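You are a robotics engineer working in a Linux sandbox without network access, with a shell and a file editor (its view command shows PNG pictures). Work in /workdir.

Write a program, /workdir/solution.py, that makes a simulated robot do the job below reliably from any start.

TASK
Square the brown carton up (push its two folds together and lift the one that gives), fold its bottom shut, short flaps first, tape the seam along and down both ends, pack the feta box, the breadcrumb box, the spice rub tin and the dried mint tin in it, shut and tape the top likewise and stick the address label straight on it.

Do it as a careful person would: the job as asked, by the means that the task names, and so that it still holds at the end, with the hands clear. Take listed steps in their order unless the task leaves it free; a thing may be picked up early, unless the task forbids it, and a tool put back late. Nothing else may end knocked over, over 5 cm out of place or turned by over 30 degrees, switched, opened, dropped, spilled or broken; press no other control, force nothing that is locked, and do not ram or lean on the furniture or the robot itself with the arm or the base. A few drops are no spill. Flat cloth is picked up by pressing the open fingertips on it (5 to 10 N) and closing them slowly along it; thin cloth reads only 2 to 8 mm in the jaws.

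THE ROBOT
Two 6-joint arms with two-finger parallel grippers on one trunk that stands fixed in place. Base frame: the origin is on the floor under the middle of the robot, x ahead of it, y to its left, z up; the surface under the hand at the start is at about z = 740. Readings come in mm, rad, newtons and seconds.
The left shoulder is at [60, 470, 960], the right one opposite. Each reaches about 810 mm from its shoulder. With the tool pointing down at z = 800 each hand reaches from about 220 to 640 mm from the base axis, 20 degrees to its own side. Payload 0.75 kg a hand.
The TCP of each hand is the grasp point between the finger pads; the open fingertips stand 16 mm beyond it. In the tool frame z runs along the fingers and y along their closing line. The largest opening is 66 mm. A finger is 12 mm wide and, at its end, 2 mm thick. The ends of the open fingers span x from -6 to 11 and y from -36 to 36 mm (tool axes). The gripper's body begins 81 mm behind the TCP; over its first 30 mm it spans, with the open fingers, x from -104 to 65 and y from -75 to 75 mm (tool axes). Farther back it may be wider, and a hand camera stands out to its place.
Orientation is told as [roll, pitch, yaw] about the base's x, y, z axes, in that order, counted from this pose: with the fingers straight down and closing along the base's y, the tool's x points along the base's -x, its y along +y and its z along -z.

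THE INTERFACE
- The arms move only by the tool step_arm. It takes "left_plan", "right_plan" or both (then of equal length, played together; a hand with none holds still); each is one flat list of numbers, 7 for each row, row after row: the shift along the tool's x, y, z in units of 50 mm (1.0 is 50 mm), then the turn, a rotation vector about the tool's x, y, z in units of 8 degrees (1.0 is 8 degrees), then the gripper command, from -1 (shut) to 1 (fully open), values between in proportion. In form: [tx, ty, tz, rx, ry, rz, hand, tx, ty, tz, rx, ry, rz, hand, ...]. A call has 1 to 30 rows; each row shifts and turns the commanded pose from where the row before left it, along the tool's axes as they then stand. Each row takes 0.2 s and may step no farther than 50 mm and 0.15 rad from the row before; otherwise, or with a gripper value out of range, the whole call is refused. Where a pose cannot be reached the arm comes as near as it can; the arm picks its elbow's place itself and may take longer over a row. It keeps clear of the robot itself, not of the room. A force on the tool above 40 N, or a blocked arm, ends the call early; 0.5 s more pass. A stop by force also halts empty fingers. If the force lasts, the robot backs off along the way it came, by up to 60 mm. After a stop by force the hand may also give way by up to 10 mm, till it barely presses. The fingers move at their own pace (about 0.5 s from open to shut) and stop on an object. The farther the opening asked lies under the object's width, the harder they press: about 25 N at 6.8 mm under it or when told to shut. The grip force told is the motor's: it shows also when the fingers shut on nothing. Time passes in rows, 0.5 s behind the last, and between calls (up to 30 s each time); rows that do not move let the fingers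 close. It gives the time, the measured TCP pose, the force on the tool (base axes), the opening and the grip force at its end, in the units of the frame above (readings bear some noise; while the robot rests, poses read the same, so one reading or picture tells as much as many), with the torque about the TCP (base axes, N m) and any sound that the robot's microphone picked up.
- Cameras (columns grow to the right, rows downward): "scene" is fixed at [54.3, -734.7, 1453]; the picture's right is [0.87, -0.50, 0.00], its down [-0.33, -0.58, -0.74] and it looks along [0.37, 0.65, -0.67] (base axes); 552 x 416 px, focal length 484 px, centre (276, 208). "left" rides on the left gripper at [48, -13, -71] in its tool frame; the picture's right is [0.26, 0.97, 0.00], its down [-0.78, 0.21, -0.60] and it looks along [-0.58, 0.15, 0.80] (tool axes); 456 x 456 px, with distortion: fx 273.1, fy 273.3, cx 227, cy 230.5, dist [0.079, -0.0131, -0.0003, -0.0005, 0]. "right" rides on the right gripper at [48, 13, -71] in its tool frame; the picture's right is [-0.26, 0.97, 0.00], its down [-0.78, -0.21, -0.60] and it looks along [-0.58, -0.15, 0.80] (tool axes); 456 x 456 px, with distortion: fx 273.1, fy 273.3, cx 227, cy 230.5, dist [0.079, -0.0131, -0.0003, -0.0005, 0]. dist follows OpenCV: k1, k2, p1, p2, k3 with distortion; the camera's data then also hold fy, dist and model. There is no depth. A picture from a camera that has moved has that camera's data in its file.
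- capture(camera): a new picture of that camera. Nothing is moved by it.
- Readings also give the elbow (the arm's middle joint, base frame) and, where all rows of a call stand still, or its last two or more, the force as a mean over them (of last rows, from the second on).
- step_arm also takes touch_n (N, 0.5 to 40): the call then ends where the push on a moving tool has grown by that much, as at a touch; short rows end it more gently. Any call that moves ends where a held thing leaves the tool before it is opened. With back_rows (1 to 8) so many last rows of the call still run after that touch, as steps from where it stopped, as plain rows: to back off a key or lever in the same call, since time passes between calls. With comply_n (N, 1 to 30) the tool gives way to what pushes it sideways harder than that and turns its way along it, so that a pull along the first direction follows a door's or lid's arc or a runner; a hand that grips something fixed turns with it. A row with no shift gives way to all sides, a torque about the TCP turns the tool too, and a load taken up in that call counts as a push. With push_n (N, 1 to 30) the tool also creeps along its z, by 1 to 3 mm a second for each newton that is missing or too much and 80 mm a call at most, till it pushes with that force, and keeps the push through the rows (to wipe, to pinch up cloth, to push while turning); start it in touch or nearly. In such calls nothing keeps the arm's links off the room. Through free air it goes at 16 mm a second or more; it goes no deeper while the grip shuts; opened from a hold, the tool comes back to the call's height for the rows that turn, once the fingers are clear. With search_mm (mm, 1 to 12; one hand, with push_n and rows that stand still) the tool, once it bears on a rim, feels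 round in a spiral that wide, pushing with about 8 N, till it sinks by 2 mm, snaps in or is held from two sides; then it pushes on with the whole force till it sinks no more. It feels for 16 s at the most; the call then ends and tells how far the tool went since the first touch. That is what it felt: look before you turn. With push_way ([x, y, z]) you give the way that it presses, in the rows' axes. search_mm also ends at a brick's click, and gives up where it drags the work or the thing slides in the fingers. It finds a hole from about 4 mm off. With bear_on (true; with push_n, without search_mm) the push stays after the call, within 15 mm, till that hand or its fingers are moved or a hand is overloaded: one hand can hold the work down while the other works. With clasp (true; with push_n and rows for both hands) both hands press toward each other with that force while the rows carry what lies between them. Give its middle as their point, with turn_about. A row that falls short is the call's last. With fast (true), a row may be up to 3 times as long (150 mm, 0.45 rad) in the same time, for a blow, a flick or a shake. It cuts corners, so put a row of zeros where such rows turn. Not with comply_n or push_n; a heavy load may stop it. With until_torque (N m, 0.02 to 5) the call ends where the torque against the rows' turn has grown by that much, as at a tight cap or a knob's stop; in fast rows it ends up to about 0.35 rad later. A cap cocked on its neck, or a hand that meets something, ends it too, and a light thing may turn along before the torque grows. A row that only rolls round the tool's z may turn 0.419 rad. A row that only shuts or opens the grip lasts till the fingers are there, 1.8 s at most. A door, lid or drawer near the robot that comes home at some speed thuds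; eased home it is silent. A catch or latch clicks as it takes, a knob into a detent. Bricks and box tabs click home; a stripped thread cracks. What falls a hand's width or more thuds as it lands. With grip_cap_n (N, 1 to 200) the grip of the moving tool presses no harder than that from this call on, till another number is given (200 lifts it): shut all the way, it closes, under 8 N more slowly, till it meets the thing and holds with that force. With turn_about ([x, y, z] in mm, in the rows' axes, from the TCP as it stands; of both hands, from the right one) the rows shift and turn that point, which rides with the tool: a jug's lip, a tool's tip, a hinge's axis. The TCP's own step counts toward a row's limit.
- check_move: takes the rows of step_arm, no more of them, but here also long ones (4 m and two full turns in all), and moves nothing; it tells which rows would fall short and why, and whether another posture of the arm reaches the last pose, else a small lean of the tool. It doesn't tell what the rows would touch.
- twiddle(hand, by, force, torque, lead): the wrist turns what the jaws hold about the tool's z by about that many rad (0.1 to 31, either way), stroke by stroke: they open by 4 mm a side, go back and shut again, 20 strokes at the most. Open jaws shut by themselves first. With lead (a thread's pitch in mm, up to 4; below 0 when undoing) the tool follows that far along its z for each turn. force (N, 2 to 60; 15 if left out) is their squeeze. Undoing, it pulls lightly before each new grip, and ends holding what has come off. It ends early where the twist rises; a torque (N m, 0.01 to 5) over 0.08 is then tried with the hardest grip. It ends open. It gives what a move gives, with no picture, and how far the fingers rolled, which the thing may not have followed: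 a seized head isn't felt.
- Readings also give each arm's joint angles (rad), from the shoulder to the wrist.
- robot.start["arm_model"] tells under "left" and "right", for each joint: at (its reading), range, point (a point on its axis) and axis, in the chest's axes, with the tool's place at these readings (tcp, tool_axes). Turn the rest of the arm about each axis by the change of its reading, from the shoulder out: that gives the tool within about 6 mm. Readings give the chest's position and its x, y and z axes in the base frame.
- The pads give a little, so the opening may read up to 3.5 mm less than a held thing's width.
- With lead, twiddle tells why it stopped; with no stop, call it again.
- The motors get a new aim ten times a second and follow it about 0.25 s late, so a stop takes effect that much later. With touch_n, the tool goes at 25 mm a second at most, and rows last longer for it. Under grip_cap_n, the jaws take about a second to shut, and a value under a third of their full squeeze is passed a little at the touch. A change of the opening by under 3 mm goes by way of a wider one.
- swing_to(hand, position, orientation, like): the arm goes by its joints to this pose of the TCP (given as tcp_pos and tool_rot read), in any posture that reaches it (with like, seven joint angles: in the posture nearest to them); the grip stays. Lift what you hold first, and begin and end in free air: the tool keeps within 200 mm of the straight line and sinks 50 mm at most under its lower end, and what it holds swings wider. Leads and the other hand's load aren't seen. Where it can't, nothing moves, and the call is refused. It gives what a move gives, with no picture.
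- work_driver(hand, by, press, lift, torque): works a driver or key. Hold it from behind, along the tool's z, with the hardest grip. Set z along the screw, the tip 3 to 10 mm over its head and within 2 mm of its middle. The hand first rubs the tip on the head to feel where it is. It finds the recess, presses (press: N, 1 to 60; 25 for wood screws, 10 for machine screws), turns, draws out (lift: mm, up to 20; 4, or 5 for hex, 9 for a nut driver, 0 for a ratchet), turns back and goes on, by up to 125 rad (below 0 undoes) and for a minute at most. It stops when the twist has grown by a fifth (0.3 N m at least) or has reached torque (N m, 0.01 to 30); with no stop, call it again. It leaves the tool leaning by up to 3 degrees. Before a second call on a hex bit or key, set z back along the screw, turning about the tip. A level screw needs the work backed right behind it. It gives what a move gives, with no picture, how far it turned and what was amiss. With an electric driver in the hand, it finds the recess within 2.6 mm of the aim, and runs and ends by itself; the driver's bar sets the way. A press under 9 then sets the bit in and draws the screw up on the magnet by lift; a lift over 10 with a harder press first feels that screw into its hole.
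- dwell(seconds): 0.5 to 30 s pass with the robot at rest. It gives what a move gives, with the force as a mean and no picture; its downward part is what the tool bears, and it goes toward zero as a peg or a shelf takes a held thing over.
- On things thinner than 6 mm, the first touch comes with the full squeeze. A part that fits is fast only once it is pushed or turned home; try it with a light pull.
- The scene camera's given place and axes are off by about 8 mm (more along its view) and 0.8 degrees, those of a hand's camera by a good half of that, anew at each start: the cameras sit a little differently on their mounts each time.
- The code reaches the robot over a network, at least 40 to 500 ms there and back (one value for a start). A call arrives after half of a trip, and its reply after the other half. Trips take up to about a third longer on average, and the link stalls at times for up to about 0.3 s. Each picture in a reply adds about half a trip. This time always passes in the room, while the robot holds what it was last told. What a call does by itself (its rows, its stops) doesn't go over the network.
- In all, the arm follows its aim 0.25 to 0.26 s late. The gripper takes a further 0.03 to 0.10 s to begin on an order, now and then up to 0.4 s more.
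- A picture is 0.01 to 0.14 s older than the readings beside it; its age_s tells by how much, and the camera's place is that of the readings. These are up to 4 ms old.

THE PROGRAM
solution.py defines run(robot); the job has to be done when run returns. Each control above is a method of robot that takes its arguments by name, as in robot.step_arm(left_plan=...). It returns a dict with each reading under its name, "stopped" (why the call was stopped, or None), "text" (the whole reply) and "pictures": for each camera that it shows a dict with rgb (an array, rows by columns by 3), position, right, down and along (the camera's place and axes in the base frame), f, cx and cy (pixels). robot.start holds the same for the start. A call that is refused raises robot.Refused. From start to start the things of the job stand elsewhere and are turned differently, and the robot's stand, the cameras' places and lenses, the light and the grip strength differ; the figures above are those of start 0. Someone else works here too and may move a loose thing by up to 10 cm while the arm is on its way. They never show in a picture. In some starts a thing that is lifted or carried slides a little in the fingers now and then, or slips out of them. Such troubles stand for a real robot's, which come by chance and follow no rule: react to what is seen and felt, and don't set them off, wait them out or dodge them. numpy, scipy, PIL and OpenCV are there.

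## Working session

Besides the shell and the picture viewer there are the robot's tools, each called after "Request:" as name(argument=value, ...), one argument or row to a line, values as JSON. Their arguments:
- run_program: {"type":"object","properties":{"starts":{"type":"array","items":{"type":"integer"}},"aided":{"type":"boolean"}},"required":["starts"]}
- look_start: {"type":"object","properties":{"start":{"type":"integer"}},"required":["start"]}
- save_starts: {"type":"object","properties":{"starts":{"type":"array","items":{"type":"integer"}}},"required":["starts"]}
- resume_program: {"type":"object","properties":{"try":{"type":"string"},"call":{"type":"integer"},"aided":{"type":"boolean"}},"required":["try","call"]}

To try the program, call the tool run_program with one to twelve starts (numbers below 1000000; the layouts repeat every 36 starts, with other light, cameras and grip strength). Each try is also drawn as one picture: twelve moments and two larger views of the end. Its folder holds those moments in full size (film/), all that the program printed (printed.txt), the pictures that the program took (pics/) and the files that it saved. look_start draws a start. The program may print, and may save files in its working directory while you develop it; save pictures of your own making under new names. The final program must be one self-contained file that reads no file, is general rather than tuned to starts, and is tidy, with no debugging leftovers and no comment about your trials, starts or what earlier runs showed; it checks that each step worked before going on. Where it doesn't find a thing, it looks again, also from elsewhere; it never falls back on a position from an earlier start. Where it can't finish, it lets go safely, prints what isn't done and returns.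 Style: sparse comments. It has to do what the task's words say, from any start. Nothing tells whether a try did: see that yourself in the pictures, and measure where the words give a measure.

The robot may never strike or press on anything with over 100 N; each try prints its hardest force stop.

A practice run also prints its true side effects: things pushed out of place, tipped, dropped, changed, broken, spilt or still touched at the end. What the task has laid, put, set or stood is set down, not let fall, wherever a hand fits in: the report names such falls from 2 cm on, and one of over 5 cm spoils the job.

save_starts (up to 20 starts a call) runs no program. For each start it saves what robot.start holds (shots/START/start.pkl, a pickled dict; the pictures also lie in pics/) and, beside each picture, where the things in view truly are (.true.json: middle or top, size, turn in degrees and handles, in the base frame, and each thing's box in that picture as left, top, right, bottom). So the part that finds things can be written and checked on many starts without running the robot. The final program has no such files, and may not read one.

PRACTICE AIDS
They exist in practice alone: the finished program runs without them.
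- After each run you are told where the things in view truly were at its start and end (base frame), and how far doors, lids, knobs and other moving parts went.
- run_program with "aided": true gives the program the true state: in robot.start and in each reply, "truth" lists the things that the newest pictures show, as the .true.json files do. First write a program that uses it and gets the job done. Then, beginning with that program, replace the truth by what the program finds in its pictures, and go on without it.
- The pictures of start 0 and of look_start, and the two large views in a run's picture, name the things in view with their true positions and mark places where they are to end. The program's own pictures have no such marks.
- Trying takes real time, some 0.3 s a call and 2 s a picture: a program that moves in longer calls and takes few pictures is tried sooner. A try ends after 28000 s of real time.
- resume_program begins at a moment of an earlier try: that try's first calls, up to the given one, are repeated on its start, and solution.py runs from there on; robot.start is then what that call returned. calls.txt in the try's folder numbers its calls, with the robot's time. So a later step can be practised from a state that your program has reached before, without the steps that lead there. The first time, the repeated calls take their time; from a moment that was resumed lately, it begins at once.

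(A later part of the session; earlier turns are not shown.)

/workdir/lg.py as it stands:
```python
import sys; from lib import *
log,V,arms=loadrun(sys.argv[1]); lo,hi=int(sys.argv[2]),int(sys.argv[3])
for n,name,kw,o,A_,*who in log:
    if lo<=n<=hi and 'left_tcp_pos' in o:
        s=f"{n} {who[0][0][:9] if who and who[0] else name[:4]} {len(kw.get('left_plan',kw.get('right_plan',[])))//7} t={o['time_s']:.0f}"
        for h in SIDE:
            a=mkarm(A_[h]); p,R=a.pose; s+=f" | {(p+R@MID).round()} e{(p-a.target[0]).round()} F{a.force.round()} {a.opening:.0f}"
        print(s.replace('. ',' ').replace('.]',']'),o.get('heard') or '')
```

```bash
cd /workdir; awk '$1+0>235' runs/069_start138/notes.txt | cut -c1-150; echo; awk '$1+0>250' runs/069_start142/notes.txt | cut -c1-150; python3 lg.py 069_start142 254 275
```

```text
241 see carton 2 0.37 [ 397. -210.  -52.] mv=0 err=4,6,0.8 [90.0, 90.0] [90.0, 90.0] 90 90 90 90
260 see carton 2 0.31 [ 394. -211.  -50.] mv=0 err=4,8,0.9 [90.0, 90.0] [90.0, 90.0] 90 90 90 90
278 see carton 2 0.37 [ 395. -212.  -52.] mv=0 err=4,6,1.2 [0.0, 0.0] [0.0, 0.0] 0 0 1 1
292 see carton 2 0.36 [ 390. -214.  -54.] mv=2 err=5,7,0.7 [0.0, 0.0] [-51.0, -60.0] -51 -56 1 1
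296 see feta box 1 0.84 [484.  87.   7.] mv=2 err=1,7,0.8
298 see feta box 1 0.93 [486.  87.   6.] mv=3 err=3,7,0.4
311 see feta box 1 0.91 [312. -28.  -0.] mv=4 err=2,5,0.6
314 see feta box 1 0.86 [311. -29.  -0.] mv=1 err=1,4,0.6
329 see feta box 1 0.83 [ 361. -235.   37.] mv=4 err=6,5,0.2
331 see spice rub tin 1 0.88 [376.  75.   0.] mv=0 err=2,6,0.0
335 see spice rub tin 1 0.87 [377.  75.   0.] mv=1 err=3,6,0.0
350 see spice rub tin 1 0.87 [ 430. -185.   36.] mv=1 err=6,7,-0.0
353 see dried mint tin 1 0.92 [366. 170.   0.] mv=1 err=2,6,0.0
358 see dried mint tin 1 0.91 [366. 170.   0.] mv=1 err=2,6,0.0
372 see dried mint tin 1 0.82 [314. -13. 105.] mv=3 err=2,5,0.0
377 see dried mint tin 1 0.76 [314. -13. 105.] mv=0 err=2,5,0.0
393 see dried mint tin 1 0.88 [ 431. -185.   36.] mv=2 err=7,7,0.0
395 see breadcrumb box 1 0.93 [476. 182.   6.] mv=3 err=3,6,-0.4
397 see breadcrumb box 1 0.97 [475. 182.   7.] mv=2 err=2,6,0.8
399 see breadcrumb box 1 0.96 [475. 182.   6.] mv=1 err=2,6,0.0
401 see breadcrumb box 1 0.96 [476. 182.   7.] mv=1 err=3,6,0.8
403 see breadcrumb box 1 0.97 [476. 182.   6.] mv=1 err=3,6,0.4
405 see breadcrumb box 1 0.96 [475. 182.   5.] mv=2 err=2,6,-1.1
407 see breadcrumb box 1 0.98 [475. 182.   6.] mv=2 err=2,6,0.4
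409 see breadcrumb box 1 0.97 [475. 182.   6.] mv=1 err=2,6,-0.4
411 see breadcrumb box 1 0.97 [475. 183.   6.] mv=2 err=2,7,0.4
411 FAILED the breadcrumb box is out of reach ['fill', 'pack_all']
411 back_off

252 see carton 2 0.34 [ 388. -219.  -53.] mv=1 err=-0,-2,0.6 [0.0, 0.0] [-51.0, -60.0] -51 -54 0 0
256 see feta box 1 1.00 [320. 154.   7.] mv=2 err=-2,-1,1.1
261 see feta box 1 0.97 [320. 154.   7.] mv=1 err=-2,-2,0.8
265 STOP ['set_down']
265 back_off
270 see feta box 1 0.84 [331.  53.   3.] mv=33 err=10,-21,-1.0
275 see carton 2 0.36 [ 389. -219.  -53.] mv=0 err=0,-2,0.7 [0.0, 0.0] [-51.0, -60.0] -51 -54 0 0
278 see spice rub tin 1 0.92 [429. 167.   0.] mv=2 err=-2,1,0.0
283 see spice rub tin 1 0.90 [430. 166.   0.] mv=1 err=-1,-0,0.0
296 see spice rub tin 1 0.83 [275. -42.  60.] mv=2 err=-1,0,0.0
301 see spice rub tin 1 0.76 [275. -43.  60.] mv=1 err=-1,-0,0.0
318 see spice rub tin 1 0.85 [ 429. -192.   37.] mv=3 err=4,0,-0.0
321 see dried mint tin 1 0.91 [440.  70.   0.] mv=1 err=-1,-0,0.0
326 see dried mint tin 1 0.88 [440.  70.   0.] mv=1 err=-1,0,0.0
338 see dried mint tin 1 0.84 [275. -46.  60.] mv=1 err=-0,-2,0.0
343 see dried mint tin 1 0.77 [275. -45.  60.] mv=1 err=-0,-1,0.0
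357 see dried mint tin 1 0.85 [ 429. -191.   37.] mv=2 err=2,-0,-0.0
359 see feta box 1 0.84 [328.  55.   4.] mv=5 err=7,-19,0.1
361 MISS breadcrumb box 1 -0.26 [330.  58.   6.] mv=105 err=-2,-1,0.0
363 MISS breadcrumb box 2 -0.07 [330.  58.   6.] mv=105 err=-2,-1,0.0
365 MISS breadcrumb box 3 -0.12 [330.  58.   6.] mv=105 err=-2,-1,0.0
367 MISS breadcrumb box 4 -0.13 [330.  58.   6.] mv=105 err=-2,-1,0.0
369 MISS breadcrumb box 5 -0.12 [330.  58.   6.] mv=105 err=-2,-1,0.0
371 MISS breadcrumb box 6 -0.14 [330.  58.   6.] mv=105 err=-2,-1,0.0
373 MISS breadcrumb box 7 -0.13 [330.  58.   6.] mv=105 err=-2,-1,0.0
375 MISS breadcrumb box 8 -0.11 [330.  58.   6.] mv=105 err=-2,-1,0.0
375 FAILED the breadcrumb box is not in sight ['fill', 'pack_all', 'make_room', 'locate']
375 back_off
254 pack 6 t=549 | [ 294  -40 1109] e[1 2 4] F[ 0  1 -4] 66 | [ 358 -388 1081] e[-3 -0  0] F[ 0 -1  5] 66 
255 pick_up 11 t=552 | [318 152 856] e[ 1 -1 -0] F[ 6 -8 -2] 66 | [ 358 -388 1080] e[-3  0 -1] F[-1 -0  2] 66 
257 pick_up 4 t=554 | [317 154 804] e[1 1 1] F[ 1 -2  3] 66 | [ 358 -388 1080] e[-3  0 -1] F[-1  0  1] 66 
258 pick_up 1 t=554 | [316 154 801] e[-0  1 -1] F[ 3 -1  4] 66 | [ 358 -388 1080] e[-3  0 -1] F[-0 -0  1] 66 
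259 pick_up 1 t=555 | [315 155 802] e[-1  1 -1] F[-4  8  1] 66 | [ 358 -388 1080] e[-3  0 -1] F[-1 -1  0] 66 
260 pick_up 1 t=556 | [315 153 803] e[-1 -0  0] F[-6  8 -0] 66 | [ 358 -388 1080] e[-3  0 -1] F[-1 -0  0] 66 
262 pick_up 4 t=557 | [315 150 767] e[-1 -3  0] F[ 2 -2  4] 66 | [ 358 -388 1080] e[-3  0 -1] F[-2 -1  2] 66 
263 pick_up 2 t=559 | [315 151 767] e[-1 -3  0] F[-2  2  5] 52 | [ 358 -388 1079] e[-3  0 -2] F[-1 -1  1] 66 
264 pick_up 4 t=560 | [314 152 834] e[-3 -1 -3] F[-1  1 -7] 52 | [ 358 -388 1079] e[-3  0 -2] F[-2  1  2] 66 
265 set_down 8 t=563 | [282 -25 820] e[0 0 0] F[  7 -15  -2] 0 | [ 358 -389 1079] e[0 0 0] F[-0 -1 -0] 66 
267 withdraw 8 t=565 | [283 -27 953] e[ 0 -0 28] F[-2  1 -5] 66 | [ 358 -389 1079] e[0 0 0] F[-1 -0 -0] 66 
268 locate 9 t=567 | [ 258  132 1003] e[ 1  4 22] F[ 5 -9  3] 66 | [ 358 -389 1079] e[0 0 0] F[-0 -1 -0] 66 
269 locate 0 t=568 | [257 129 980] e[ 0  1 -1] F[-2  6 -2] 66 | [ 358 -389 1079] e[0 0 0] F[-0 -1  0] 66 
271 inspect 6 t=570 | [258 129 980] e[ 1  0 -1] F[-2  5 -0] 66 | [ 277 -285 1155] e[-3 -0  6] F[ 2  2 -5] 66 
272 inspect 0 t=571 | [258 129 980] e[ 1  0 -1] F[-2  4 -0] 66 | [ 278 -286 1153] e[-2 -1  4] F[1 1 4] 66 
273 inspect 8 t=573 | [ 288  -40 1105] e[-2  2 -1] F[-5 13 -9] 66 | [ 279 -286 1152] e[-1 -1  3] F[0 1 4] 66 
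```

```bash
cd /workdir; python3 lg.py 069_start129 458 478; python3 lg.py 069_start129 510 521; python3 lg.py 069_start129 600 622; python3 lg.py 069_start142 50 58; python3 lg.py 069_start130 258 270
```

```text
458 take_gun 6 t=914 | [ 361 -169  852] e[-1  2 -1] F[-1 -0 27] 66 | [ 398 -747  753] e[-1 -0  0] F[-3  4  5] 48 
459 take_gun 2 t=915 | [ 361 -169  852] e[-1  2 -1] F[ 0 -1 27] 66 | [ 399 -746  752] e[-0  0 -1] F[-2  3  4] 22 
460 take_gun 4 t=917 | [ 361 -169  852] e[-1  2 -1] F[ 1 -2 29] 66 | [ 397 -748  784] e[-2 -2 -3] F[  2  -4 -10] 22 
461 aim_gun 30 t=924 | [ 361 -169  852] e[-1  2 -1] F[-0 -1 27] 66 | [ 559 -495 1008] e[ 3 -1 -4] F[ 2 -1 -9] 22 
462 aim_gun 23 t=929 | [ 361 -169  851] e[-0  3 -1] F[ 1  0 27] 66 | [ 515 -339 1063] e[ 1  1 -3] F[-0 -0 -1] 22 
463 aim_gun 1 t=930 | [ 361 -169  851] e[-0  3 -1] F[ 0  1 27] 66 | [ 515 -338 1061] e[ 1  1 -4] F[0 0 0] 22 
464 aim_gun 1 t=930 | [ 361 -169  851] e[-0  3 -1] F[-0 -0 27] 66 | [ 515 -341 1058] e[ 2 -1 -7] F[10  2 -3] 22 
465 aim_gun 1 t=931 | [ 361 -169  851] e[-0  3 -1] F[-0 -0 28] 66 | [ 514 -341 1068] e[-0 -1  2] F[ 2  1 -8] 22 
466 aim_gun 1 t=932 | [ 361 -169  851] e[-0  3 -1] F[-0  1 27] 66 | [ 514 -340 1068] e[-0 -1  2] F[ 0 -1 -1] 22 
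468 aim_gun 2 t=934 | [ 361 -169  851] e[-0  3 -1] F[ 0  0 27] 66 | [ 511 -342 1067] e[ 1 -1  1] F[-8 -2 -7] 22 
470 start_tap 8 t=936 | [ 361 -169  851] e[-0  3 -1] F[ 0 -0 27] 66 | [ 510 -341  976] e[ 1 -2 -0] F[ 1 -0 -0] 22 
471 start_tap 7 t=938 | [ 361 -169  851] e[-0  3 -1] F[-1 -0 27] 66 | [ 491 -318  972] e[-5  3 -4] F[12 -2 -5] 23 rip
472 start_tap 6 t=940 | [ 361 -169  851] e[-0  3 -1] F[ 0 -1 27] 66 | [ 494 -316 1012] e[-2  6  1] F[  4  -2 -10] 23 rip
473 cross_edg 17 t=944 | [ 361 -169  851] e[-0  3 -1] F[ 0 -0 26] 66 | [ 468 -290 1032] e[-4  1 -2] F[7 1 9] 22 snap, rip
474 draw_tape 9 t=946 | [ 361 -169  851] e[-0  3 -1] F[-0  0 28] 66 | [ 420 -233 1032] e[-4 -3 -2] F[7 2 8] 22 rip, rip
475 tear_off 20 t=951 | [ 361 -169  851] e[-0  3 -1] F[ 0  0 28] 66 | [ 400 -197 1150] e[ 3 -2 -1] F[-4 -5 -9] 22 snap
477 withdraw 11 t=954 | [ 346 -149  942] e[ 1  1 -1] F[  4 -12  -2] 66 | [ 399 -197 1150] e[ 3 -1 -1] F[-2 -5 -8] 22 
478 reach_gun 30 t=961 | [ 345 -147  943] e[ 1  2 -0] F[ 2 -7 -3] 66 | [ 501 -350 1035] e[ 2 -1 -3] F[-0  0 -1] 22 
510 aim_gun 1 t=1027 | [ 358 -170  853] e[-2  1 -0] F[ 1 -0 28] 66 | [ 514 -337 1067] e[0 0 2] F[ 9  1 -3] 22 
512 aim_gun 3 t=1029 | [ 358 -170  853] e[-2  1 -0] F[ 0 -1 28] 66 | [ 511 -340 1070] e[ 1 -0  2] F[-8 -2 -8] 22 
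513 aim_gun 1 t=1030 | [ 358 -170  853] e[-2  1 -0] F[ 1 -1 28] 66 | [ 510 -338 1067] e[ 0  2 -1] F[-1  0 -0] 22 
515 start_tap 8 t=1032 | [ 358 -170  853] e[-2  1 -0] F[ 0 -1 28] 66 | [ 509 -338  976] e[ 1 -0 -2] F[ 1 -0 -0] 22 
516 start_tap 7 t=1034 | [ 358 -170  853] e[-2  1 -0] F[ 1 -1 29] 66 | [ 489 -318  972] e[-5  3 -6] F[12 -1 -5] 23 rip
517 start_tap 6 t=1036 | [ 358 -170  852] e[-2  1 -1] F[ 0 -1 27] 66 | [ 492 -315 1013] e[-2  5  0] F[ 4 -2 -9] 23 
518 cross_edg 17 t=1040 | [ 358 -170  852] e[-2  1 -1] F[ 0 -1 28] 66 | [ 467 -289 1036] e[-3  1  0] F[ 8  1 10] 22 snap, rip
519 draw_tape 9 t=1042 | [ 358 -170  852] e[-2  1 -1] F[ 0 -1 28] 66 | [ 418 -233 1037] e[-3 -3  2] F[ 6  3 10] 22 rip, rip
520 tear_off 20 t=1047 | [ 358 -170  852] e[-2  1 -1] F[-0 -1 28] 66 | [ 395 -197 1152] e[ 1 -2 -1] F[ -4  -7 -10] 22 snap
600 aim_gun 30 t=1214 | [ 359 -169  851] e[-0  2 -1] F[ 1 -0 28] 66 | [ 560 -496 1011] e[ 2 -2 -1] F[ 3  0 -9] 22 
601 aim_gun 23 t=1220 | [ 359 -169  851] e[-0  2 -1] F[-0  1 27] 66 | [ 513 -338 1063] e[-0 -1 -3] F[ 0 -0  0] 22 
602 aim_gun 1 t=1220 | [ 359 -169  851] e[-0  2 -1] F[-1  0 28] 66 | [ 514 -338 1063] e[-0 -1 -3] F[ 0 -0 -1] 22 
603 aim_gun 1 t=1221 | [ 359 -169  851] e[-0  2 -1] F[ 0  1 28] 66 | [ 516 -337 1062] e[ 1  0 -3] F[ 9 -0 -3] 22 
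604 aim_gun 1 t=1222 | [ 359 -169  851] e[-0  2 -1] F[-1  0 28] 66 | [ 513 -337 1065] e[-1  0 -1] F[ 8  2 -4] 22 
606 aim_gun 2 t=1224 | [ 359 -169  851] e[-0  2 -1] F[-1 -1 28] 66 | [ 512 -341 1068] e[ 1 -1  2] F[-8 -1 -8] 22 
608 start_tap 8 t=1226 | [ 359 -169  851] e[-0  2 -1] F[-1  1 27] 66 | [ 509 -338  977] e[-0 -1  1] F[ 0 -2  0] 22 
609 start_tap 7 t=1228 | [ 359 -169  851] e[-0  2 -1] F[-1  2 28] 66 | [ 490 -316  973] e[-5  4 -3] F[12 -2 -4] 23 rip
610 start_tap 6 t=1230 | [ 358 -170  851] e[-2  1 -1] F[-0  1 28] 66 | [ 491 -313 1013] e[-4  6  2] F[  5  -2 -10] 23 rip
611 cross_edg 17 t=1234 | [ 359 -169  851] e[-0  2 -1] F[-0 -0 28] 66 | [ 466 -288 1031] e[-5  2 -3] F[6 0 7] 22 rip, rip
612 draw_tape 9 t=1236 | [ 359 -169  851] e[-0  2 -1] F[-1  0 28] 66 | [ 418 -231 1031] e[-4 -2 -3] F[6 2 5] 22 rip, rip
613 pin_aside 7 t=1238 | [ 359 -171  883] e[-1  0 -0] F[ 0  0 -5] 66 | [ 418 -231 1032] e[-4 -2 -2] F[6 3 6] 22 
614 pin_aside 15 t=1242 | [ 400 -132  880] e[-0  1  2] F[-9  8  1] 0 | [ 417 -231 1032] e[-5 -2 -2] F[5 2 5] 22 
615 pin_aside 1 t=1243 | [ 400 -132  876] e[ 0  0 -1] F[-10  10   1] 0 | [ 417 -231 1032] e[-5 -2 -2] F[5 2 5] 22 
616 pin_aside 4 t=1244 | [ 401 -131  852] e[ 1  2 -1] F[ 1 -1 24] 0 | [ 417 -231 1032] e[-5 -2 -2] F[5 2 4] 22 
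617 draw_tape 18 t=1249 | [ 401 -131  851] e[ 1  1 -2] F[-3  3 25] 0 | [ 325 -110 1031] e[-1 -0 -2] F[-2 -7  1] 22 rip, rip, rip
618 draw_tape 4 t=1250 | [ 401 -131  851] e[ 1  1 -2] F[-3  2 25] 0 | [ 312  -97 1023] e[-4  1 -8] F[-3 -7 -6] 22 
619 draw_tape 30 t=1257 | [ 401 -131  851] e[ 1  1 -1] F[-3  2 25] 0 | [233   8 925] e[ 6 -5  3] F[-3 10 -4] 22 rip
620 draw_tape 2 t=1258 | [ 401 -131  851] e[ 1  1 -1] F[-1  2 26] 0 | [236   3 912] e[ 6 -7 -1] F[-6 17 -8] 23 rip
621 draw_tape 2 t=1259 | [ 401 -131  851] e[ 1  1 -1] F[-1  2 26] 0 | [238   0 909] e[ 5 -7 -1] F[-6 16 -6] 23 
622 draw_tape 18 t=1263 | [ 400 -131  850] e[ 0  1 -3] F[-2  1 25] 0 | [ 226   16 1043] e[ 1 -1  5] F[  1   2 -10] 23 snap
50 lay_gun_d 3 t=98 | [ 356  388 1089] e[-1  1  6] F[ 1  0 -0] 66 | [ 399 -746  851] e[-1 -2 -1] F[ 0 -1 -6] 44 
52 drag 19 t=107 | [316 -98 800] e[2 1 2] F[-4 10  3] 0 | [ 401 -746  855] e[ 1 -2  2] F[ 3 -2 -4] 44 
53 drag 29 t=114 | [ 316 -100  799] e[ 1 -0  1] F[-3  6  2] 0 | [ 407 -361  796] e[ 1 -1  1] F[-5 -2  2] 0 
54 drag 6 t=115 | [314 -98 753] e[-1  1 -0] F[-4 11 16] 0 | [ 403 -361  751] e[-3 -1  1] F[-3 -3 16] 0 
55 drag 12 t=118 | [ 294 -166  752] e[0 0 0] F[-2 13  9] 0 | [ 383 -432  751] e[0 0 0] F[6 6 3] 0 
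57 withdraw 8 t=121 | [ 279 -150  845] e[-7 -2 -6] F[  5 -14  -3] 0 | [ 380 -437  750] e[-3 -5 -1] F[ 2  1 -1] 0 
58 withdraw 8 t=123 | [ 278 -150  845] e[-7 -1 -6] F[  4 -12  -4] 0 | [ 382 -438  861] e[-1 -6  5] F[ 0  1 -6] 0 
259 pick_up 3 t=584 | [321 253 804] e[-1 -1  2] F[ 2 -1  4] 66 | [ 357 -389 1078] e[-4 -2 -0] F[-2  0  2] 66 
260 pick_up 1 t=585 | [321 253 801] e[-1 -1 -2] F[ 1 -1  3] 66 | [ 357 -389 1078] e[-4 -2 -0] F[-0  0  3] 66 
261 pick_up 1 t=586 | [321 257 800] e[-1  3 -2] F[-0  0 -6] 66 | [ 357 -389 1078] e[-4 -2 -0] F[-2 -1  2] 66 
262 pick_up 1 t=586 | [323 254 803] e[1 0 0] F[-1  1 -6] 66 | [ 357 -389 1078] e[-4 -2 -0] F[-1  0  1] 66 
264 pick_up 4 t=588 | [326 252 768] e[ 3 -2  2] F[ 1 -2  3] 66 | [ 358 -389 1078] e[-4 -2 -1] F[-1  0  2] 66 
265 pick_up 2 t=589 | [325 252 768] e[ 2 -1  1] F[ 0 -2  8] 52 | [ 357 -389 1077] e[-4 -2 -1] F[-2 -1  1] 66 
266 pick_up 4 t=592 | [324 255 837] e[0 0 0] F[0 0 1] 0 | [ 357 -389 1077] e[0 0 0] F[-3 -0 -3] 66 
268 locate 7 t=594 | [263 299 985] e[1 0 4] F[ 5 -5  1] 66 | [ 357 -389 1078] e[-0 -0  1] F[-2 -1 -3] 66 
269 locate 0 t=594 | [262 299 984] e[-0  0  2] F[1 1 3] 66 | [ 357 -389 1078] e[-0 -0  1] F[-1  1  0] 66 
```

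```bash
cd /workdir; wc -l src/*.py; cat src/pack.py
```

```text
   121 src/base.py
    51 src/body.py
   160 src/calib.py
    39 src/cam.py
    89 src/carry.py
    96 src/dev.py
    30 src/exp63.py
   178 src/fold.py
    87 src/label.py
    61 src/main.py
   168 src/pack.py
   387 src/rig.py
   186 src/see.py
   181 src/square.py
   246 src/tape.py
   321 src/things.py
  2401 total
def floor_at(rig, point):
    return BOARD if clearance(A([[point[0], point[1], TABLE + 4]]), rig.world['board']) < -3 else TABLE


def pick_up(rig, arm, item, toward, grip):
    rig.travel(arm, rig.choose(arm, {0: item.way(item.foot, toward, grip)}, (item.name, 'table'))[1], 1.0)
    toward -= item.turn
    for height, slack in ((36, 30), (0, 12)):
        confirm(rig, item, arm, slack)
        item.floor = floor_at(rig, item.centre)
        rig.go(arm, item.hold(item.foot, item.turn + toward, grip, height), speed=18 if height else 10)
        if height:
            rig.settle(arm)
    rig.fingers(arm, 0)
    if abs(arm.opening - item.size[1] + 1) > 5:
        rig.fingers(arm, 66)
        raise Failed(f'the {item.name} is not in the hand')
    p, R = arm.target
    arm.take(item, 0.12, 15 * EZ, (item.boxes()[0].edges() - p) @ R)
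    del rig.world[item.name]
    rig.go(arm, item.hold(item.foot, item.turn + toward, grip, 70), speed=18)


def set_down(rig, arm, item, foot, toward, grip, approach=(EZ * 70, EZ * 14)):
    """Lowers the item by the offsets in approach to its place, and lets go."""
    stops = [item.hold(foot + offset, toward, grip) for offset in approach]
    rig.travel(arm, rig.choose(arm, {0: stops}, ('table', 'carton'))[1], speed=30)
    for stop in stops[1:]:
        rig.go(arm, stop, speed=18)
        rig.settle(arm, tolerance=1.6)
    rig.go(arm, item.hold(foot, toward, grip, -1, 4), speed=5)
    if arm.miss[2] > 12:
        rig.go(arm, stops[1], speed=12)
        raise Failed(f'the {item.name} does not go down')
    arm.unload()
    rig.go(arm, item.hold(foot, toward, grip)._replace(grip=1.0), rest=2)
    item.place((foot[0], foot[1], toward))
    item.floor = foot[2]
    rig.world[item.name] = item.boxes()
    rig.go(arm, item.hold(foot, toward, grip, 25), stops[0], speed=15)


def reaches(rig, arm, item, foot, toward, grip, height=90):
    return rig.rate(arm, item.way(foot, toward, grip, height), (item.name, 'table', 'arm'))[0]


def free_spots(rig, item):
    """Places between the arms where the item would stand free and level, with its heading there."""
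    spots, xs = [], max(275, rig.edge + 30) + A([0, 25, 50, 85, 125])
    for x, y, h in itertools.product(xs, range(-120, 91, 15), (60,) if item.round else (45, 90, 0, 135)):
        foot = A([x, y, floor_at(rig, (x, y))])
        points = Box(foot + EZ * 20, rot(EZ, h), item.size + [12, 12, 0]).edges()
        base = [foot + heading(a) * 35 for a in range(0, 360, 45)] if foot[2] == BOARD else points[points[:, 2] < foot[2] + 10]
        free = clearance(points, rig.obstacles(item.name, 'board'))
        if free > 4 and all(floor_at(rig, p) == foot[2] for p in base):
            spots.append((abs(y - 10) + x - 4 * min(free, 25) + max(0, rig.edge - points[:, 0].min()) * 3, h, foot))
    return [spot[1:] for spot in sorted(spots, key=lambda spot: spot[0])]


def next_move(rig, item, foot, toward):
    """Hand, heading, grip and (for the left hand) the spot at which the right one can take over; or None."""
    left, right = rig.left, rig.right
    options = [(k, 0) for k in (0, 8, 13, 18)] if item.round else [(k, d) for d in (0, 12, 20, 26) for k in (0, 8, 15)]
    rated = [(reaches(rig, right, item, foot, toward, grip, 60), grip) for grip in options]
    grips = [grip for score, grip in sorted(rated, key=lambda pair: -min(pair[0], 11)) if score > max(rated)[0] - 4 or score > 8]
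    for grip, h in itertools.product(grips[:4], item.headings()):
        if reaches(rig, right, item, item.foot, h, grip) > 8:
            return right, h, grip, None
    takes = []
    for k in (0, 15, -15, 30, -30):
        takes += [(k, h) for h in item.headings() if reaches(rig, left, item, item.foot, h, (k, 0)) > 8][:1]
    for h, spot in free_spots(rig, item):
        ends = [h + turn for turn in (range(0, 360, 45) if item.round else (0, 180))]
        if any(reaches(rig, right, item, spot, end, grips[0]) > 10 for end in ends):
            for (k, h), end in itertools.product(takes, ends):
                if reaches(rig, left, item, spot, end, (k, 0), 70) > 9:
                    return left, h, (k, 0), (spot, end)


def place_for(box, item, packed):
    """Foot and heading in the carton: the boxes are stacked at its front, the tins at its back."""
    foot = box.at(0, 49 if item.round else -32, 4 - box.height)
    return foot + EZ * sum(other.size[2] for other in packed if math.dist(other.centre, foot) < 45), box.turn + 90


def put_in(rig, box, item, foot, toward):
    rim, inward = box.at(0, 0, 0)[2] - foot[2], box.n * (-1 if item.round else 1)
    over = [EZ * (rim + 85) + inward * 14, EZ * (rim + 14) + inward * 14, EZ * (rim - 6) + inward * 12, EZ * (rim - 10)]
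    set_down(rig, rig.right, item, foot, toward, item.grip, over + [EZ * 12] * int(rim > 30))
    if not item.sight([rig.look(rig.right)], 60):
        point_camera(rig, rig.right, foot + EZ * item.size[2], 280, [(k, toward + h, 0) for k in (0, 5) for h in (0, 20, -20)])
        locate(rig, item, [rig.look(rig.right)], 60)
    return math.dist(item.foot, foot) < 25


def pack(rig, box, item, packed):
    """Tells whether the item has got into the carton."""
    left, right = rig.left, rig.right
    for _ in range(8):
        place = place_for(box, item, packed)
        with recovering(rig):
            if left.load:
                set_down(rig, left, item, item.foot, item.turn, item.grip)
            if not right.load:
                move = next_move(rig, item, *place)
                if not move:
                    return clearance(item.foot[None] + EZ * 20, box.block(0)) < -15
                arm, toward, item.grip, spot = move
                rig.travel(left if arm is right else right, PARKED)
                pick_up(rig, arm, item, toward, item.grip)
                if spot:
                    set_down(rig, left, item, *spot, item.grip)
                    continue
            if put_in(rig, box, item, *place):
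                return True
        if not left.load and not right.load:
            item.floor = floor_at(rig, item.centre)
            locate(rig, item, reach=200)
        inspect(rig, box)
    raise Failed(f'the {item.name} is not in the carton')


def slide(rig, item, shift):
    """Drags the item with the fingertips on its top."""
    top, ahead = item.foot + EZ * item.size[2] - unit(shift) * 10, unit(shift)
    arm, other = (rig.left, rig.right) if top[1] > 0 else (rig.right, rig.left)
    points = (top + EZ * 45, SLACK), (top, -EZ * 9), (top + shift, ahead * 3 - EZ * 9), (top + shift + EZ * 45, SLACK)
    ways = {(k, h): [at(p, lean(k, heading(bearing(top - shoulder(arm.hand)) + h)), SHUT, push, UNDER) for p, push in points]
            for k in (5, 18, 30) for h in (0, 30, -30, 60, -60)}
    pick, q = rig.choose(arm, ways, (item.name, 'arm'))
    rig.travel(other, PARKED)
    rig.travel(arm, q, SHUT)
    rig.settle(arm, tolerance=2.0)
    rig.go(arm, *ways[pick][1:], speed=6)


def make_room(rig, box, rest, packed):
    """Slides one of the goods to where a hand can take it."""
    for length, item, way in itertools.product((25, 45, 70), rest, (90, -90, 0, 180, 45, -45, 135, -135)):
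        shift, there = heading(item.turn + way) * length, copy.copy(item)
        there.place(item.pose + shift)
        path = item.boxes()[0].edges() + np.linspace(0, 1, 5)[:, None, None] * shift
        room = [clearance(points, rig.obstacles(item.name, 'board')) for points in path]
        level = floor_at(rig, there.centre + unit(shift) * 15) == item.floor and path[-1, :, 0].min() > rig.edge
        if level and min(room) > min(room[0], 6) - 1 and next_move(rig, there, *place_for(box, item, packed)):
            with recovering(rig):
                slide(rig, item, shift)
            break
    for item in rest:
        locate(rig, item)


def pack_all(rig, box, goods):
    """In the given order, unless one has to make room for another."""
    packed, rest = [], list(goods)
    for _ in range(12):
        item = next((item for item in rest if next_move(rig, item, *place_for(box, item, packed))), None)
        if item is None:
            make_room(rig, box, rest, packed)
        elif pack(rig, box, item, packed):
            packed.append(item)
            rest.remove(item)
        if not rest:
            for item in goods:
                del rig.world[item.name]
            inspect(rig, box)
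            return
    raise Failed(f'the {rest[0].name} is out of reach')
```

```bash
cd /workdir; cat src/things.py; cat src/main.py
```

```text
class Thing:
    """Something on the table. Its pose is x, y and the heading of its length; e and n are its level axes."""
    sure, period, height, half = 0.5, 360, 30.0, 50.0

    def __init__(self, name, pose):
        self.name, self.moved = name, 0.0
        self.place(pose)

    def place(self, pose):
        self.pose = A(pose, float)
        self.centre, self.turn = A([pose[0], pose[1], TABLE]), float(pose[2])
        self.e, self.n, self.axes = heading(self.turn), heading(self.turn + 90), rot(EZ, self.turn)

    def at(self, x, y, z):
        return self.centre + self.axes @ A([x, y, z])

    def solids(self, *spans):
        return [box.moved(self.at(0, 0, 0), self.axes) for box in spans]

    def sight(self, views, reach):
        """Takes the pose from the views if they show the thing within reach."""
        pose, score = self.find(views, reach)
        if score > self.sure:
            turn = wrap(pose[2] - self.turn, self.period)
            self.moved = math.dist(pose[:2], self.pose[:2]) + abs(math.radians(turn)) * self.half
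            self.place([pose[0], pose[1], self.turn + turn])
        return score > self.sure


SQUARE = 91


class Sleeve(Thing):
    """The carton before it stands up. x runs from the left fold to the right one, from its middle when flat."""
    sure, half = 0.17, 150.0

    def __init__(self, pose, angle=0.0):
        super().__init__('carton', pose)
        self.angle = angle

    @property
    def height(self):
        return 10 + 160 * math.sin(math.radians(self.angle))

    def boxes(self):
        shift = 160 * math.cos(math.radians(self.angle))
        return self.solids(span((min(-198, shift - 198), max(40, shift + 38)), (-131, 131), (0, self.height)))

    def find(self, views, reach):
        if reach > 200:
            return fit_edges(views, sleeve_lines(self.angle), self.pose, (150, reach, 180))
        return fit_edges(views, sleeve_lines(self.angle), self.pose, (reach, reach, 8 + reach / 9))

    def gauge(self, views):
        """Finds how far the walls stand up, and where; returns how well that fits."""
        fits = {a: Sleeve(self.pose, a).find(views, 240 if len(views) > 3 and not a else 150) for a in (0, 18, 40, 64, SQUARE)}
        rough = max(fits, key=lambda a: fits[a][1])
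        angles = [a for a in range(rough - 12, rough + 13, 6) if a in (0, SQUARE) or 12 <= a <= 70]
        fits = {a: Sleeve(fits[rough][0], a).find(views, 36) for a in angles}
        angle = max(fits, key=lambda a: fits[a][1])
        if fits[angle][1] > self.sure:
            self.angle = angle
            self.place(fits[angle][0])
        return fits[angle][1]


RIM = {'bottom': 177.5, 'top': 100.5}
LID = 8.0
SPREAD = -52.0


class Carton(Thing):
    """x runs along the seam to the right, y across it, z up from the creases of the upper short flaps."""
    sure, period, half = 0.19, 180, 120.0

    def __init__(self, pose, side, short=0.0, long=0.0):
        super().__init__('carton', pose)
        self.side, self.height, self.home, self.short, self.long = side, RIM[side], self.pose, [short] * 2, [long] * 2

    def at(self, x, y, z):
        return super().at(x, y, z + self.height)

    def block(self, above):
        return self.solids(span((-119, 119), (-84, 84), (-self.height, above)))

    def walls(self):
        walls = self.solids(*[span((-118, 118), (80 * k, 84 * k), (-self.height, 4)) for k in (-1, 1)],
                            *[span((115 * k, 119 * k), (-80, 80), (-self.height, 0)) for k in (-1, 1)])
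        flap = span((-2, 2), (-80, 80), (0, 81))
        return walls + [flap.moved(self.at(117 * k, 0, 0), self.axes @ rot(EY, -k * a)) for k, a in zip((-1, 1), self.short)]

    def long_flaps(self):
        flap = span((-117, 117), (-2, 2), (0, 81))
        return [flap.moved(self.at(0, 82 * k, 4), self.axes @ rot(EX, k * a)) for k, a in zip((-1, 1), self.long)]

    def boxes(self):
        return self.walls() + self.long_flaps()

    def find(self, views, reach):
        return fit_edges(views, carton_lines(TABLE + self.height, self.short, self.long), self.pose, (reach, reach, 8 + reach / 9))

    def flap_angle(self, views, long, sign):
        """90 if the flap doesn't stand out."""
        shut = (self.long if long else self.short)[sign > 0] > 75
        angles = np.arange((30 if shut else -90) if long else -30, 61, 3)
        *scores, flat = [edge_score(views, flap_lines(TABLE + self.height, long, sign, a), self.pose[None], 3)[0] for a in (*angles, 87)]
        least = max(0.26 if shut else 0.1 if long else 0.22, 0 if long else flat + 0.06)
        return float(angles[np.argmax(scores)]) if max(scores) > least else 90.0

    def gauge(self, views):
        """Finds how the flaps stand, and the carton; returns how well that fits."""
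        pose, score = self.find(views, 120)
        for short, long in ((0, 0), (0, SPREAD), (90, 0), (90, SPREAD), (90, 52), (90, 90)) if score < 0.24 else ():
            pose, score = max((pose, score), Carton(self.pose, self.side, short, long).find(views, 120), key=lambda fit: fit[1])
        if score > self.sure:
            self.place(pose)
            self.short, self.long = ([self.flap_angle(views, long, sign) for sign in (-1, 1)] for long in (False, True))
        return score


class Item(Thing):
    """One of the goods; floor is the level that it stands on."""

    def __init__(self, name, colour, size):
        super().__init__(name, (400, 130, 0))
        self.colour, self.size, self.round, self.floor = colour, A(size, float), size[0] == size[1], BOARD
        self.period, self.half = 180, 0.0 if self.round else size[0] / 2

    @property
    def foot(self):
        return self.centre + EZ * (self.floor - TABLE)

    def boxes(self):
        return [Box(self.foot + EZ * self.size[2] / 2, self.axes, self.size)]

    def find(self, views, reach):
        a, b, height = self.size
        shape = [prism((-a / 2, a / 2), (-b / 2, b / 2), (self.floor, self.floor + height), self.round)]
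        turns = [self.turn] if self.round else [self.turn, self.turn + 60, self.turn - 60]
        guesses = [(x, y, turn) for x, y in patches(views, self.colour, self.floor + 0.7 * height, self.pose, reach) for turn in turns]
        return fit_colour(views, self.colour, shape, [self.pose] + guesses, 0 if self.round else 12)

    def headings(self):
        return [self.turn + k for k in (range(0, 360, 30) if self.round else (0, 180))]

    def hold(self, foot, toward, grip, height=0.0, force=0.0):
        """The hand's stop for the item at foot; grip is its lean and how far ahead of the middle it holds."""
        return Stop(foot + EZ * (self.size[2] - 2 + height) + heading(toward) * grip[1], lean(grip[0], heading(toward)), None, -EZ * force)

    def way(self, foot, toward, grip, height=90):
        return [self.hold(foot, toward, grip, z)._replace(grip=1.0) for z in (height, 0)]


BOARD = 748.0
GOODS = [('feta box', 'blue', (85, 52, 36)), ('breadcrumb box', 'yellow', (90, 50, 40)),
         ('spice rub tin', 'red', (54, 54, 38)), ('dried mint tin', 'green', (50, 50, 42))]
ROLLER = A([141.0, -47.5, 0.0])
GUN_HOLD = A([-42.0, -16.5, -7.0])
GUN_GRIP = tool_axes([math.sin(math.radians(40)), 0, -math.cos(math.radians(40))], y=-EY)
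GUN_PLAY = 0.002
GUN_SHAPE = [span((-18, 89), (-43, 63), (-29, 29)), span((-153, -18), (-28, -5), (-17, 17)), span((89, 153), (-60, -5), (-29, 29))]
GUN_RED = [prism((-153, -24), (-26.7, -6.3), (751, 787)), prism((-2, 73), (-27.5, 47.5), (795, 796), True)]


class Gun(Thing):
    """x runs from the handle to the roller, z through the roll; hold and grip are the hand's pose on it."""
    sure, half = 0.62, 100.0

    def __init__(self, pose=(450, -540, 0)):
        super().__init__('tape gun', pose)
        self.hold, self.grip, self.home = GUN_HOLD, GUN_GRIP, None

    def at(self, x, y, z):
        return super().at(x, y, z + 29)

    def boxes(self):
        return self.solids(*GUN_SHAPE)

    def find(self, views, reach):
        hubs = patches(views, 'red', 797, self.pose, reach + 40)
        guesses = [(*(hub - rot(EZ, turn)[:2, :2] @ (35.5, 10)), turn) for hub in hubs for turn in range(-180, 180, 20)]
        return fit_colour(views, 'red', GUN_RED, [self.pose] + guesses, 6)

    def over(self, height, force=0.0):
        return Stop(self.at(*self.hold) + EZ * height, self.axes @ self.grip, None, -EZ * force)

    def skewed(self, angle):
        """The gun turned about the place where it is held."""
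        gun = Gun((*(self.at(*self.hold) - rot(EZ, self.turn + angle) @ self.hold)[:2], self.turn + angle))
        gun.hold, gun.grip = self.hold, self.grip
        return gun

    def correct(self, shift, droop):
        """Takes in that the roller lies so far along z, and that the nose has sunk by the angle."""
        back = rot(EY, -droop)
        self.hold, self.grip = ROLLER + back @ (self.hold - ROLLER - EZ * shift), back @ self.grip

    def load(self, arm):
        points = np.vstack([box.edges(25) for box in GUN_SHAPE])
        arm.take(self, 0.45, *[(p - self.hold) @ self.grip for p in (10 * EX, points, ROLLER)])

    def on(self, box, x, z, tilt, along=0.0, up=0.0):
        """The roller at x, z over the lid, the handle tilted ahead, pushing along the run and up."""
        ahead, g = -box.e, math.radians(tilt)
        down, side = -EZ * math.cos(g) - ahead * math.sin(g), np.cross(EZ, ahead)
        axes, push = np.column_stack([down, np.cross(side, down), side]), ahead * along + EZ * up
        twist = GUN_PLAY * np.cross(ROLLER - self.hold, push @ axes)[2]
        return Stop(box.at(x, 0, LID + z) + axes @ (self.hold - ROLLER), axes @ rot(EZ, twist) @ self.grip, None, push)

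    def run(self, box, *points):
        return [self.on(box, *point) for point in points]


class Label(Thing):
    """It lies on its feeder, with the end that points to the robot standing out."""
    period = 180

    def __init__(self, pose=(590, 80, 0), height=75.0):
        super().__init__('address label', pose)
        self.height = height

    def boxes(self):
        return self.solids(span((-33, 85), (-60, 60), (0, 75)))

    def find(self, views, reach):
        level = TABLE + self.height
        guesses = [(x, y, self.turn + k) for x, y in patches(views, 'white', level, self.pose, reach) for k in (0, 60, -60)]
        return fit_colour(views, 'white', [prism((-57, 57), (-38, 38), (level,))], guesses)


def leaflet_boxes(views):
    """The leaflet that leans behind the work, if it shows."""
    strip = [[A([(x, k * (210 + more), TABLE + 1.39 * max(x, 0)) for x in (-more, 70) for k in (-1, 1)]) for more in (0, 16)]]
    pose, score = fit_colour(views, 'white', strip, [(x, y, 0) for x in (630, 680, 730) for y in (-150, -270, -390)], 6)
    sheet = span((0, 10), (-215, 215), (0, 330))
    return [sheet.moved(A([*pose[:2], TABLE]), rot(EZ, pose[2]) @ rot(EY, 36))] if score > 0.3 else []


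def table_edge(views):
    """The x at which the wood begins."""
    xs, ys = np.arange(180, 350, 2.0), np.arange(-480, 240, 8.0)
    points = np.dstack([*np.meshgrid(xs, ys), np.full((len(ys), len(xs)), TABLE)])
    rise = seen = 0
    for view in views:
        hue, sat, val = cv2.split(cv2.cvtColor(view.rgb, cv2.COLOR_RGB2HSV))
        wood = view.sample(1.0 + ((hue > 8) & (hue < 24) & (sat > 85) & (val > 90)), points)
        shown = np.minimum(wood[:, 6:], wood[:, :-6]) > 0.5
        rise, seen = rise + ((wood[:, 6:] - wood[:, :-6]) * shown).sum(0), seen + shown.sum(0)
    score = np.convolve(rise / (seen + 40), np.ones(5) / 5, 'same')
    return xs[3 + score.argmax()] if score.max() > 0.15 else xs[-1]


def lookouts(rig, thing):
    """Takes the free hands to one place after another from which they see the thing."""
    near, far = sorted(rig.arms.values(), key=lambda arm: math.dist(shoulder(arm.hand), thing.centre))
    looks = [(near, 0, 0, 0), (far, 0, 0, 0), (near, 50, 0, 0), (near, -50, 0, 0),
             (near, 0, 0, 150), (near, 0, 0, -150), (near, 0, 120, 0), (far, 25, -100, 0)]
    for arm, swing, x, y in looks:
        target = thing.centre + A([x, y, thing.height])
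        toward = bearing(target - shoulder(arm.hand)) + swing
        options = [(k, toward + h, 0) for k in (12, 20, 4, 27, 34, 41, 48, -4) for h in (0, 20, -20)]
        if arm.load is None:
            with contextlib.suppress(NoRoom):
                point_camera(rig, arm, target, min(440, 260 + 1.4 * thing.half), options)
                yield arm


def locate(rig, thing, views=(), reach=120.0):
    """Finds the thing in the views, or else in more of them from elsewhere."""
    views, more = list(views), lookouts(rig, thing)
    while not (views and thing.sight(views, reach)):
        arm = next(more, None)
        if arm is None:
            raise Failed(f'the {thing.name} is not in sight')
        views.append(rig.look(arm))
        reach += 25 * (len(views) > 2)
    rig.world[thing.name] = thing.boxes()


def inspect(rig, *states):
    """Looks at the carton from two sides at least; returns the one of these states that it is in, and the views."""
    rig.world['carton'] = states[0].boxes()
    views, more = [], lookouts(rig, states[0])
    for arms in itertools.chain([set(itertools.islice(more, 2))], ([arm] for arm in more)):
        views += [rig.look(arm) for arm in rig.arms.values() if arm in arms]
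        scores = [state.gauge(views) for state in states]
        best = states[np.argmax(scores)]
        if len(views) > 1 and max(scores) > best.sure and best.sight(views, 12):
            rig.world['carton'] = best.boxes()
            return best, views
    raise Failed('the carton is not in sight')


def confirm(rig, thing, arm, slack):
    """A last look before the hand closes in."""
    if thing.sight([rig.look(arm)], 130):
        rig.world[thing.name] = thing.boxes()
        if thing.moved > slack:
            raise Failed(f'the {thing.name} has been moved')
    elif thing.name not in rig.hidden:
        back_off(rig)
        locate(rig, thing)
        if thing.moved < 15:
            rig.hidden.add(thing.name)
        raise Failed(f'the {thing.name} did not show from close by')


def survey(rig):
    """Finds the carton, the goods, the tape gun and the label."""
    views = calibrate(rig)
    sleeve, goods, gun, label = Sleeve((440, -250, -90)), [Item(*data) for data in GOODS], Gun(), Label()
    for target, toward in (((640, -300), 15), ((440, -300), 25), ((440, -560), -10)):
        options = [(k, toward + h, 0) for k in (0, 10, 20) for h in (0, 20, -20)]
        point_camera(rig, rig.right, A([*target, TABLE]), 370, options, 0.335)
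        views.append(rig.look(rig.right))
    rig.edge, rig.world['leaflet'] = table_edge(views), leaflet_boxes(views)
    for thing, reach in [(item, 280) for item in goods] + [(label, 220), (gun, 260), (sleeve, 240)]:
        locate(rig, thing, views, reach)
    middle = np.mean([item.centre for item in goods], 0)
    rig.world['board'] = [span((-112, 112), (-112, 112), (0, 8)).moved(middle, goods[0].axes)]
    return sleeve, goods, gun, label
class Job:
    def __init__(self, rig):
        self.rig, self.sleeve, self.box, self.goods, self.gun, self.label = rig, None, None, [], None, None

    def look_round(self):
        self.sleeve, self.goods, self.gun, self.label = survey(self.rig)

    def square(self):
        bring_gun(self.rig, self.gun, ASIDE)
        square_up(self.rig, self.sleeve)

    def stand(self):
        self.box = stand_up(self.rig, self.sleeve)

    def fold(self):
        fold_flaps(self.rig, self.box)

    def tape(self):
        tape_seam(self.rig, self.box, self.gun)

    def turn(self):
        self.box = turn_over(self.rig, self.box)
        open_wide(self.rig, self.box)

    def fill(self):
        pack_all(self.rig, self.box, self.goods)

    def address(self):
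        stick_label(self.rig, self.box, self.label)

    def steps(self):
        return [('finding the things', self.look_round), ('squaring the carton up', self.square), ('standing it bottom up', self.stand),
                ('folding the bottom', self.fold), ('taping the bottom', self.tape), ('turning the carton over', self.turn),
                ('packing the goods', self.fill), ('folding the top', self.fold), ('taping the top', self.tape),
                ('sticking the label on', self.address)]

    def clear_hands(self):
        rig = self.rig
        for arm in rig.arms.values():
            thing = arm.load and arm.load.thing
            with contextlib.suppress(Failed):
                if isinstance(thing, Gun):
                    lay_gun_down(rig, thing, thing.home)
                elif isinstance(thing, Item):
                    set_down(rig, arm, thing, thing.foot, thing.turn, thing.grip)
        back_off(rig)
        for arm in rig.arms.values():
            with contextlib.suppress(Failed):
                rig.travel(arm, PARKED)


def run(robot):
    job = Job(Rig(robot))
    steps = job.steps()
    try:
        while steps:
            steps[0][1]()
            steps.pop(0)
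    except Failed as reason:
        print(f'Stopped because {reason}. Not done: {", ".join(name for name, _ in steps)}.')
    job.clear_hands()
```

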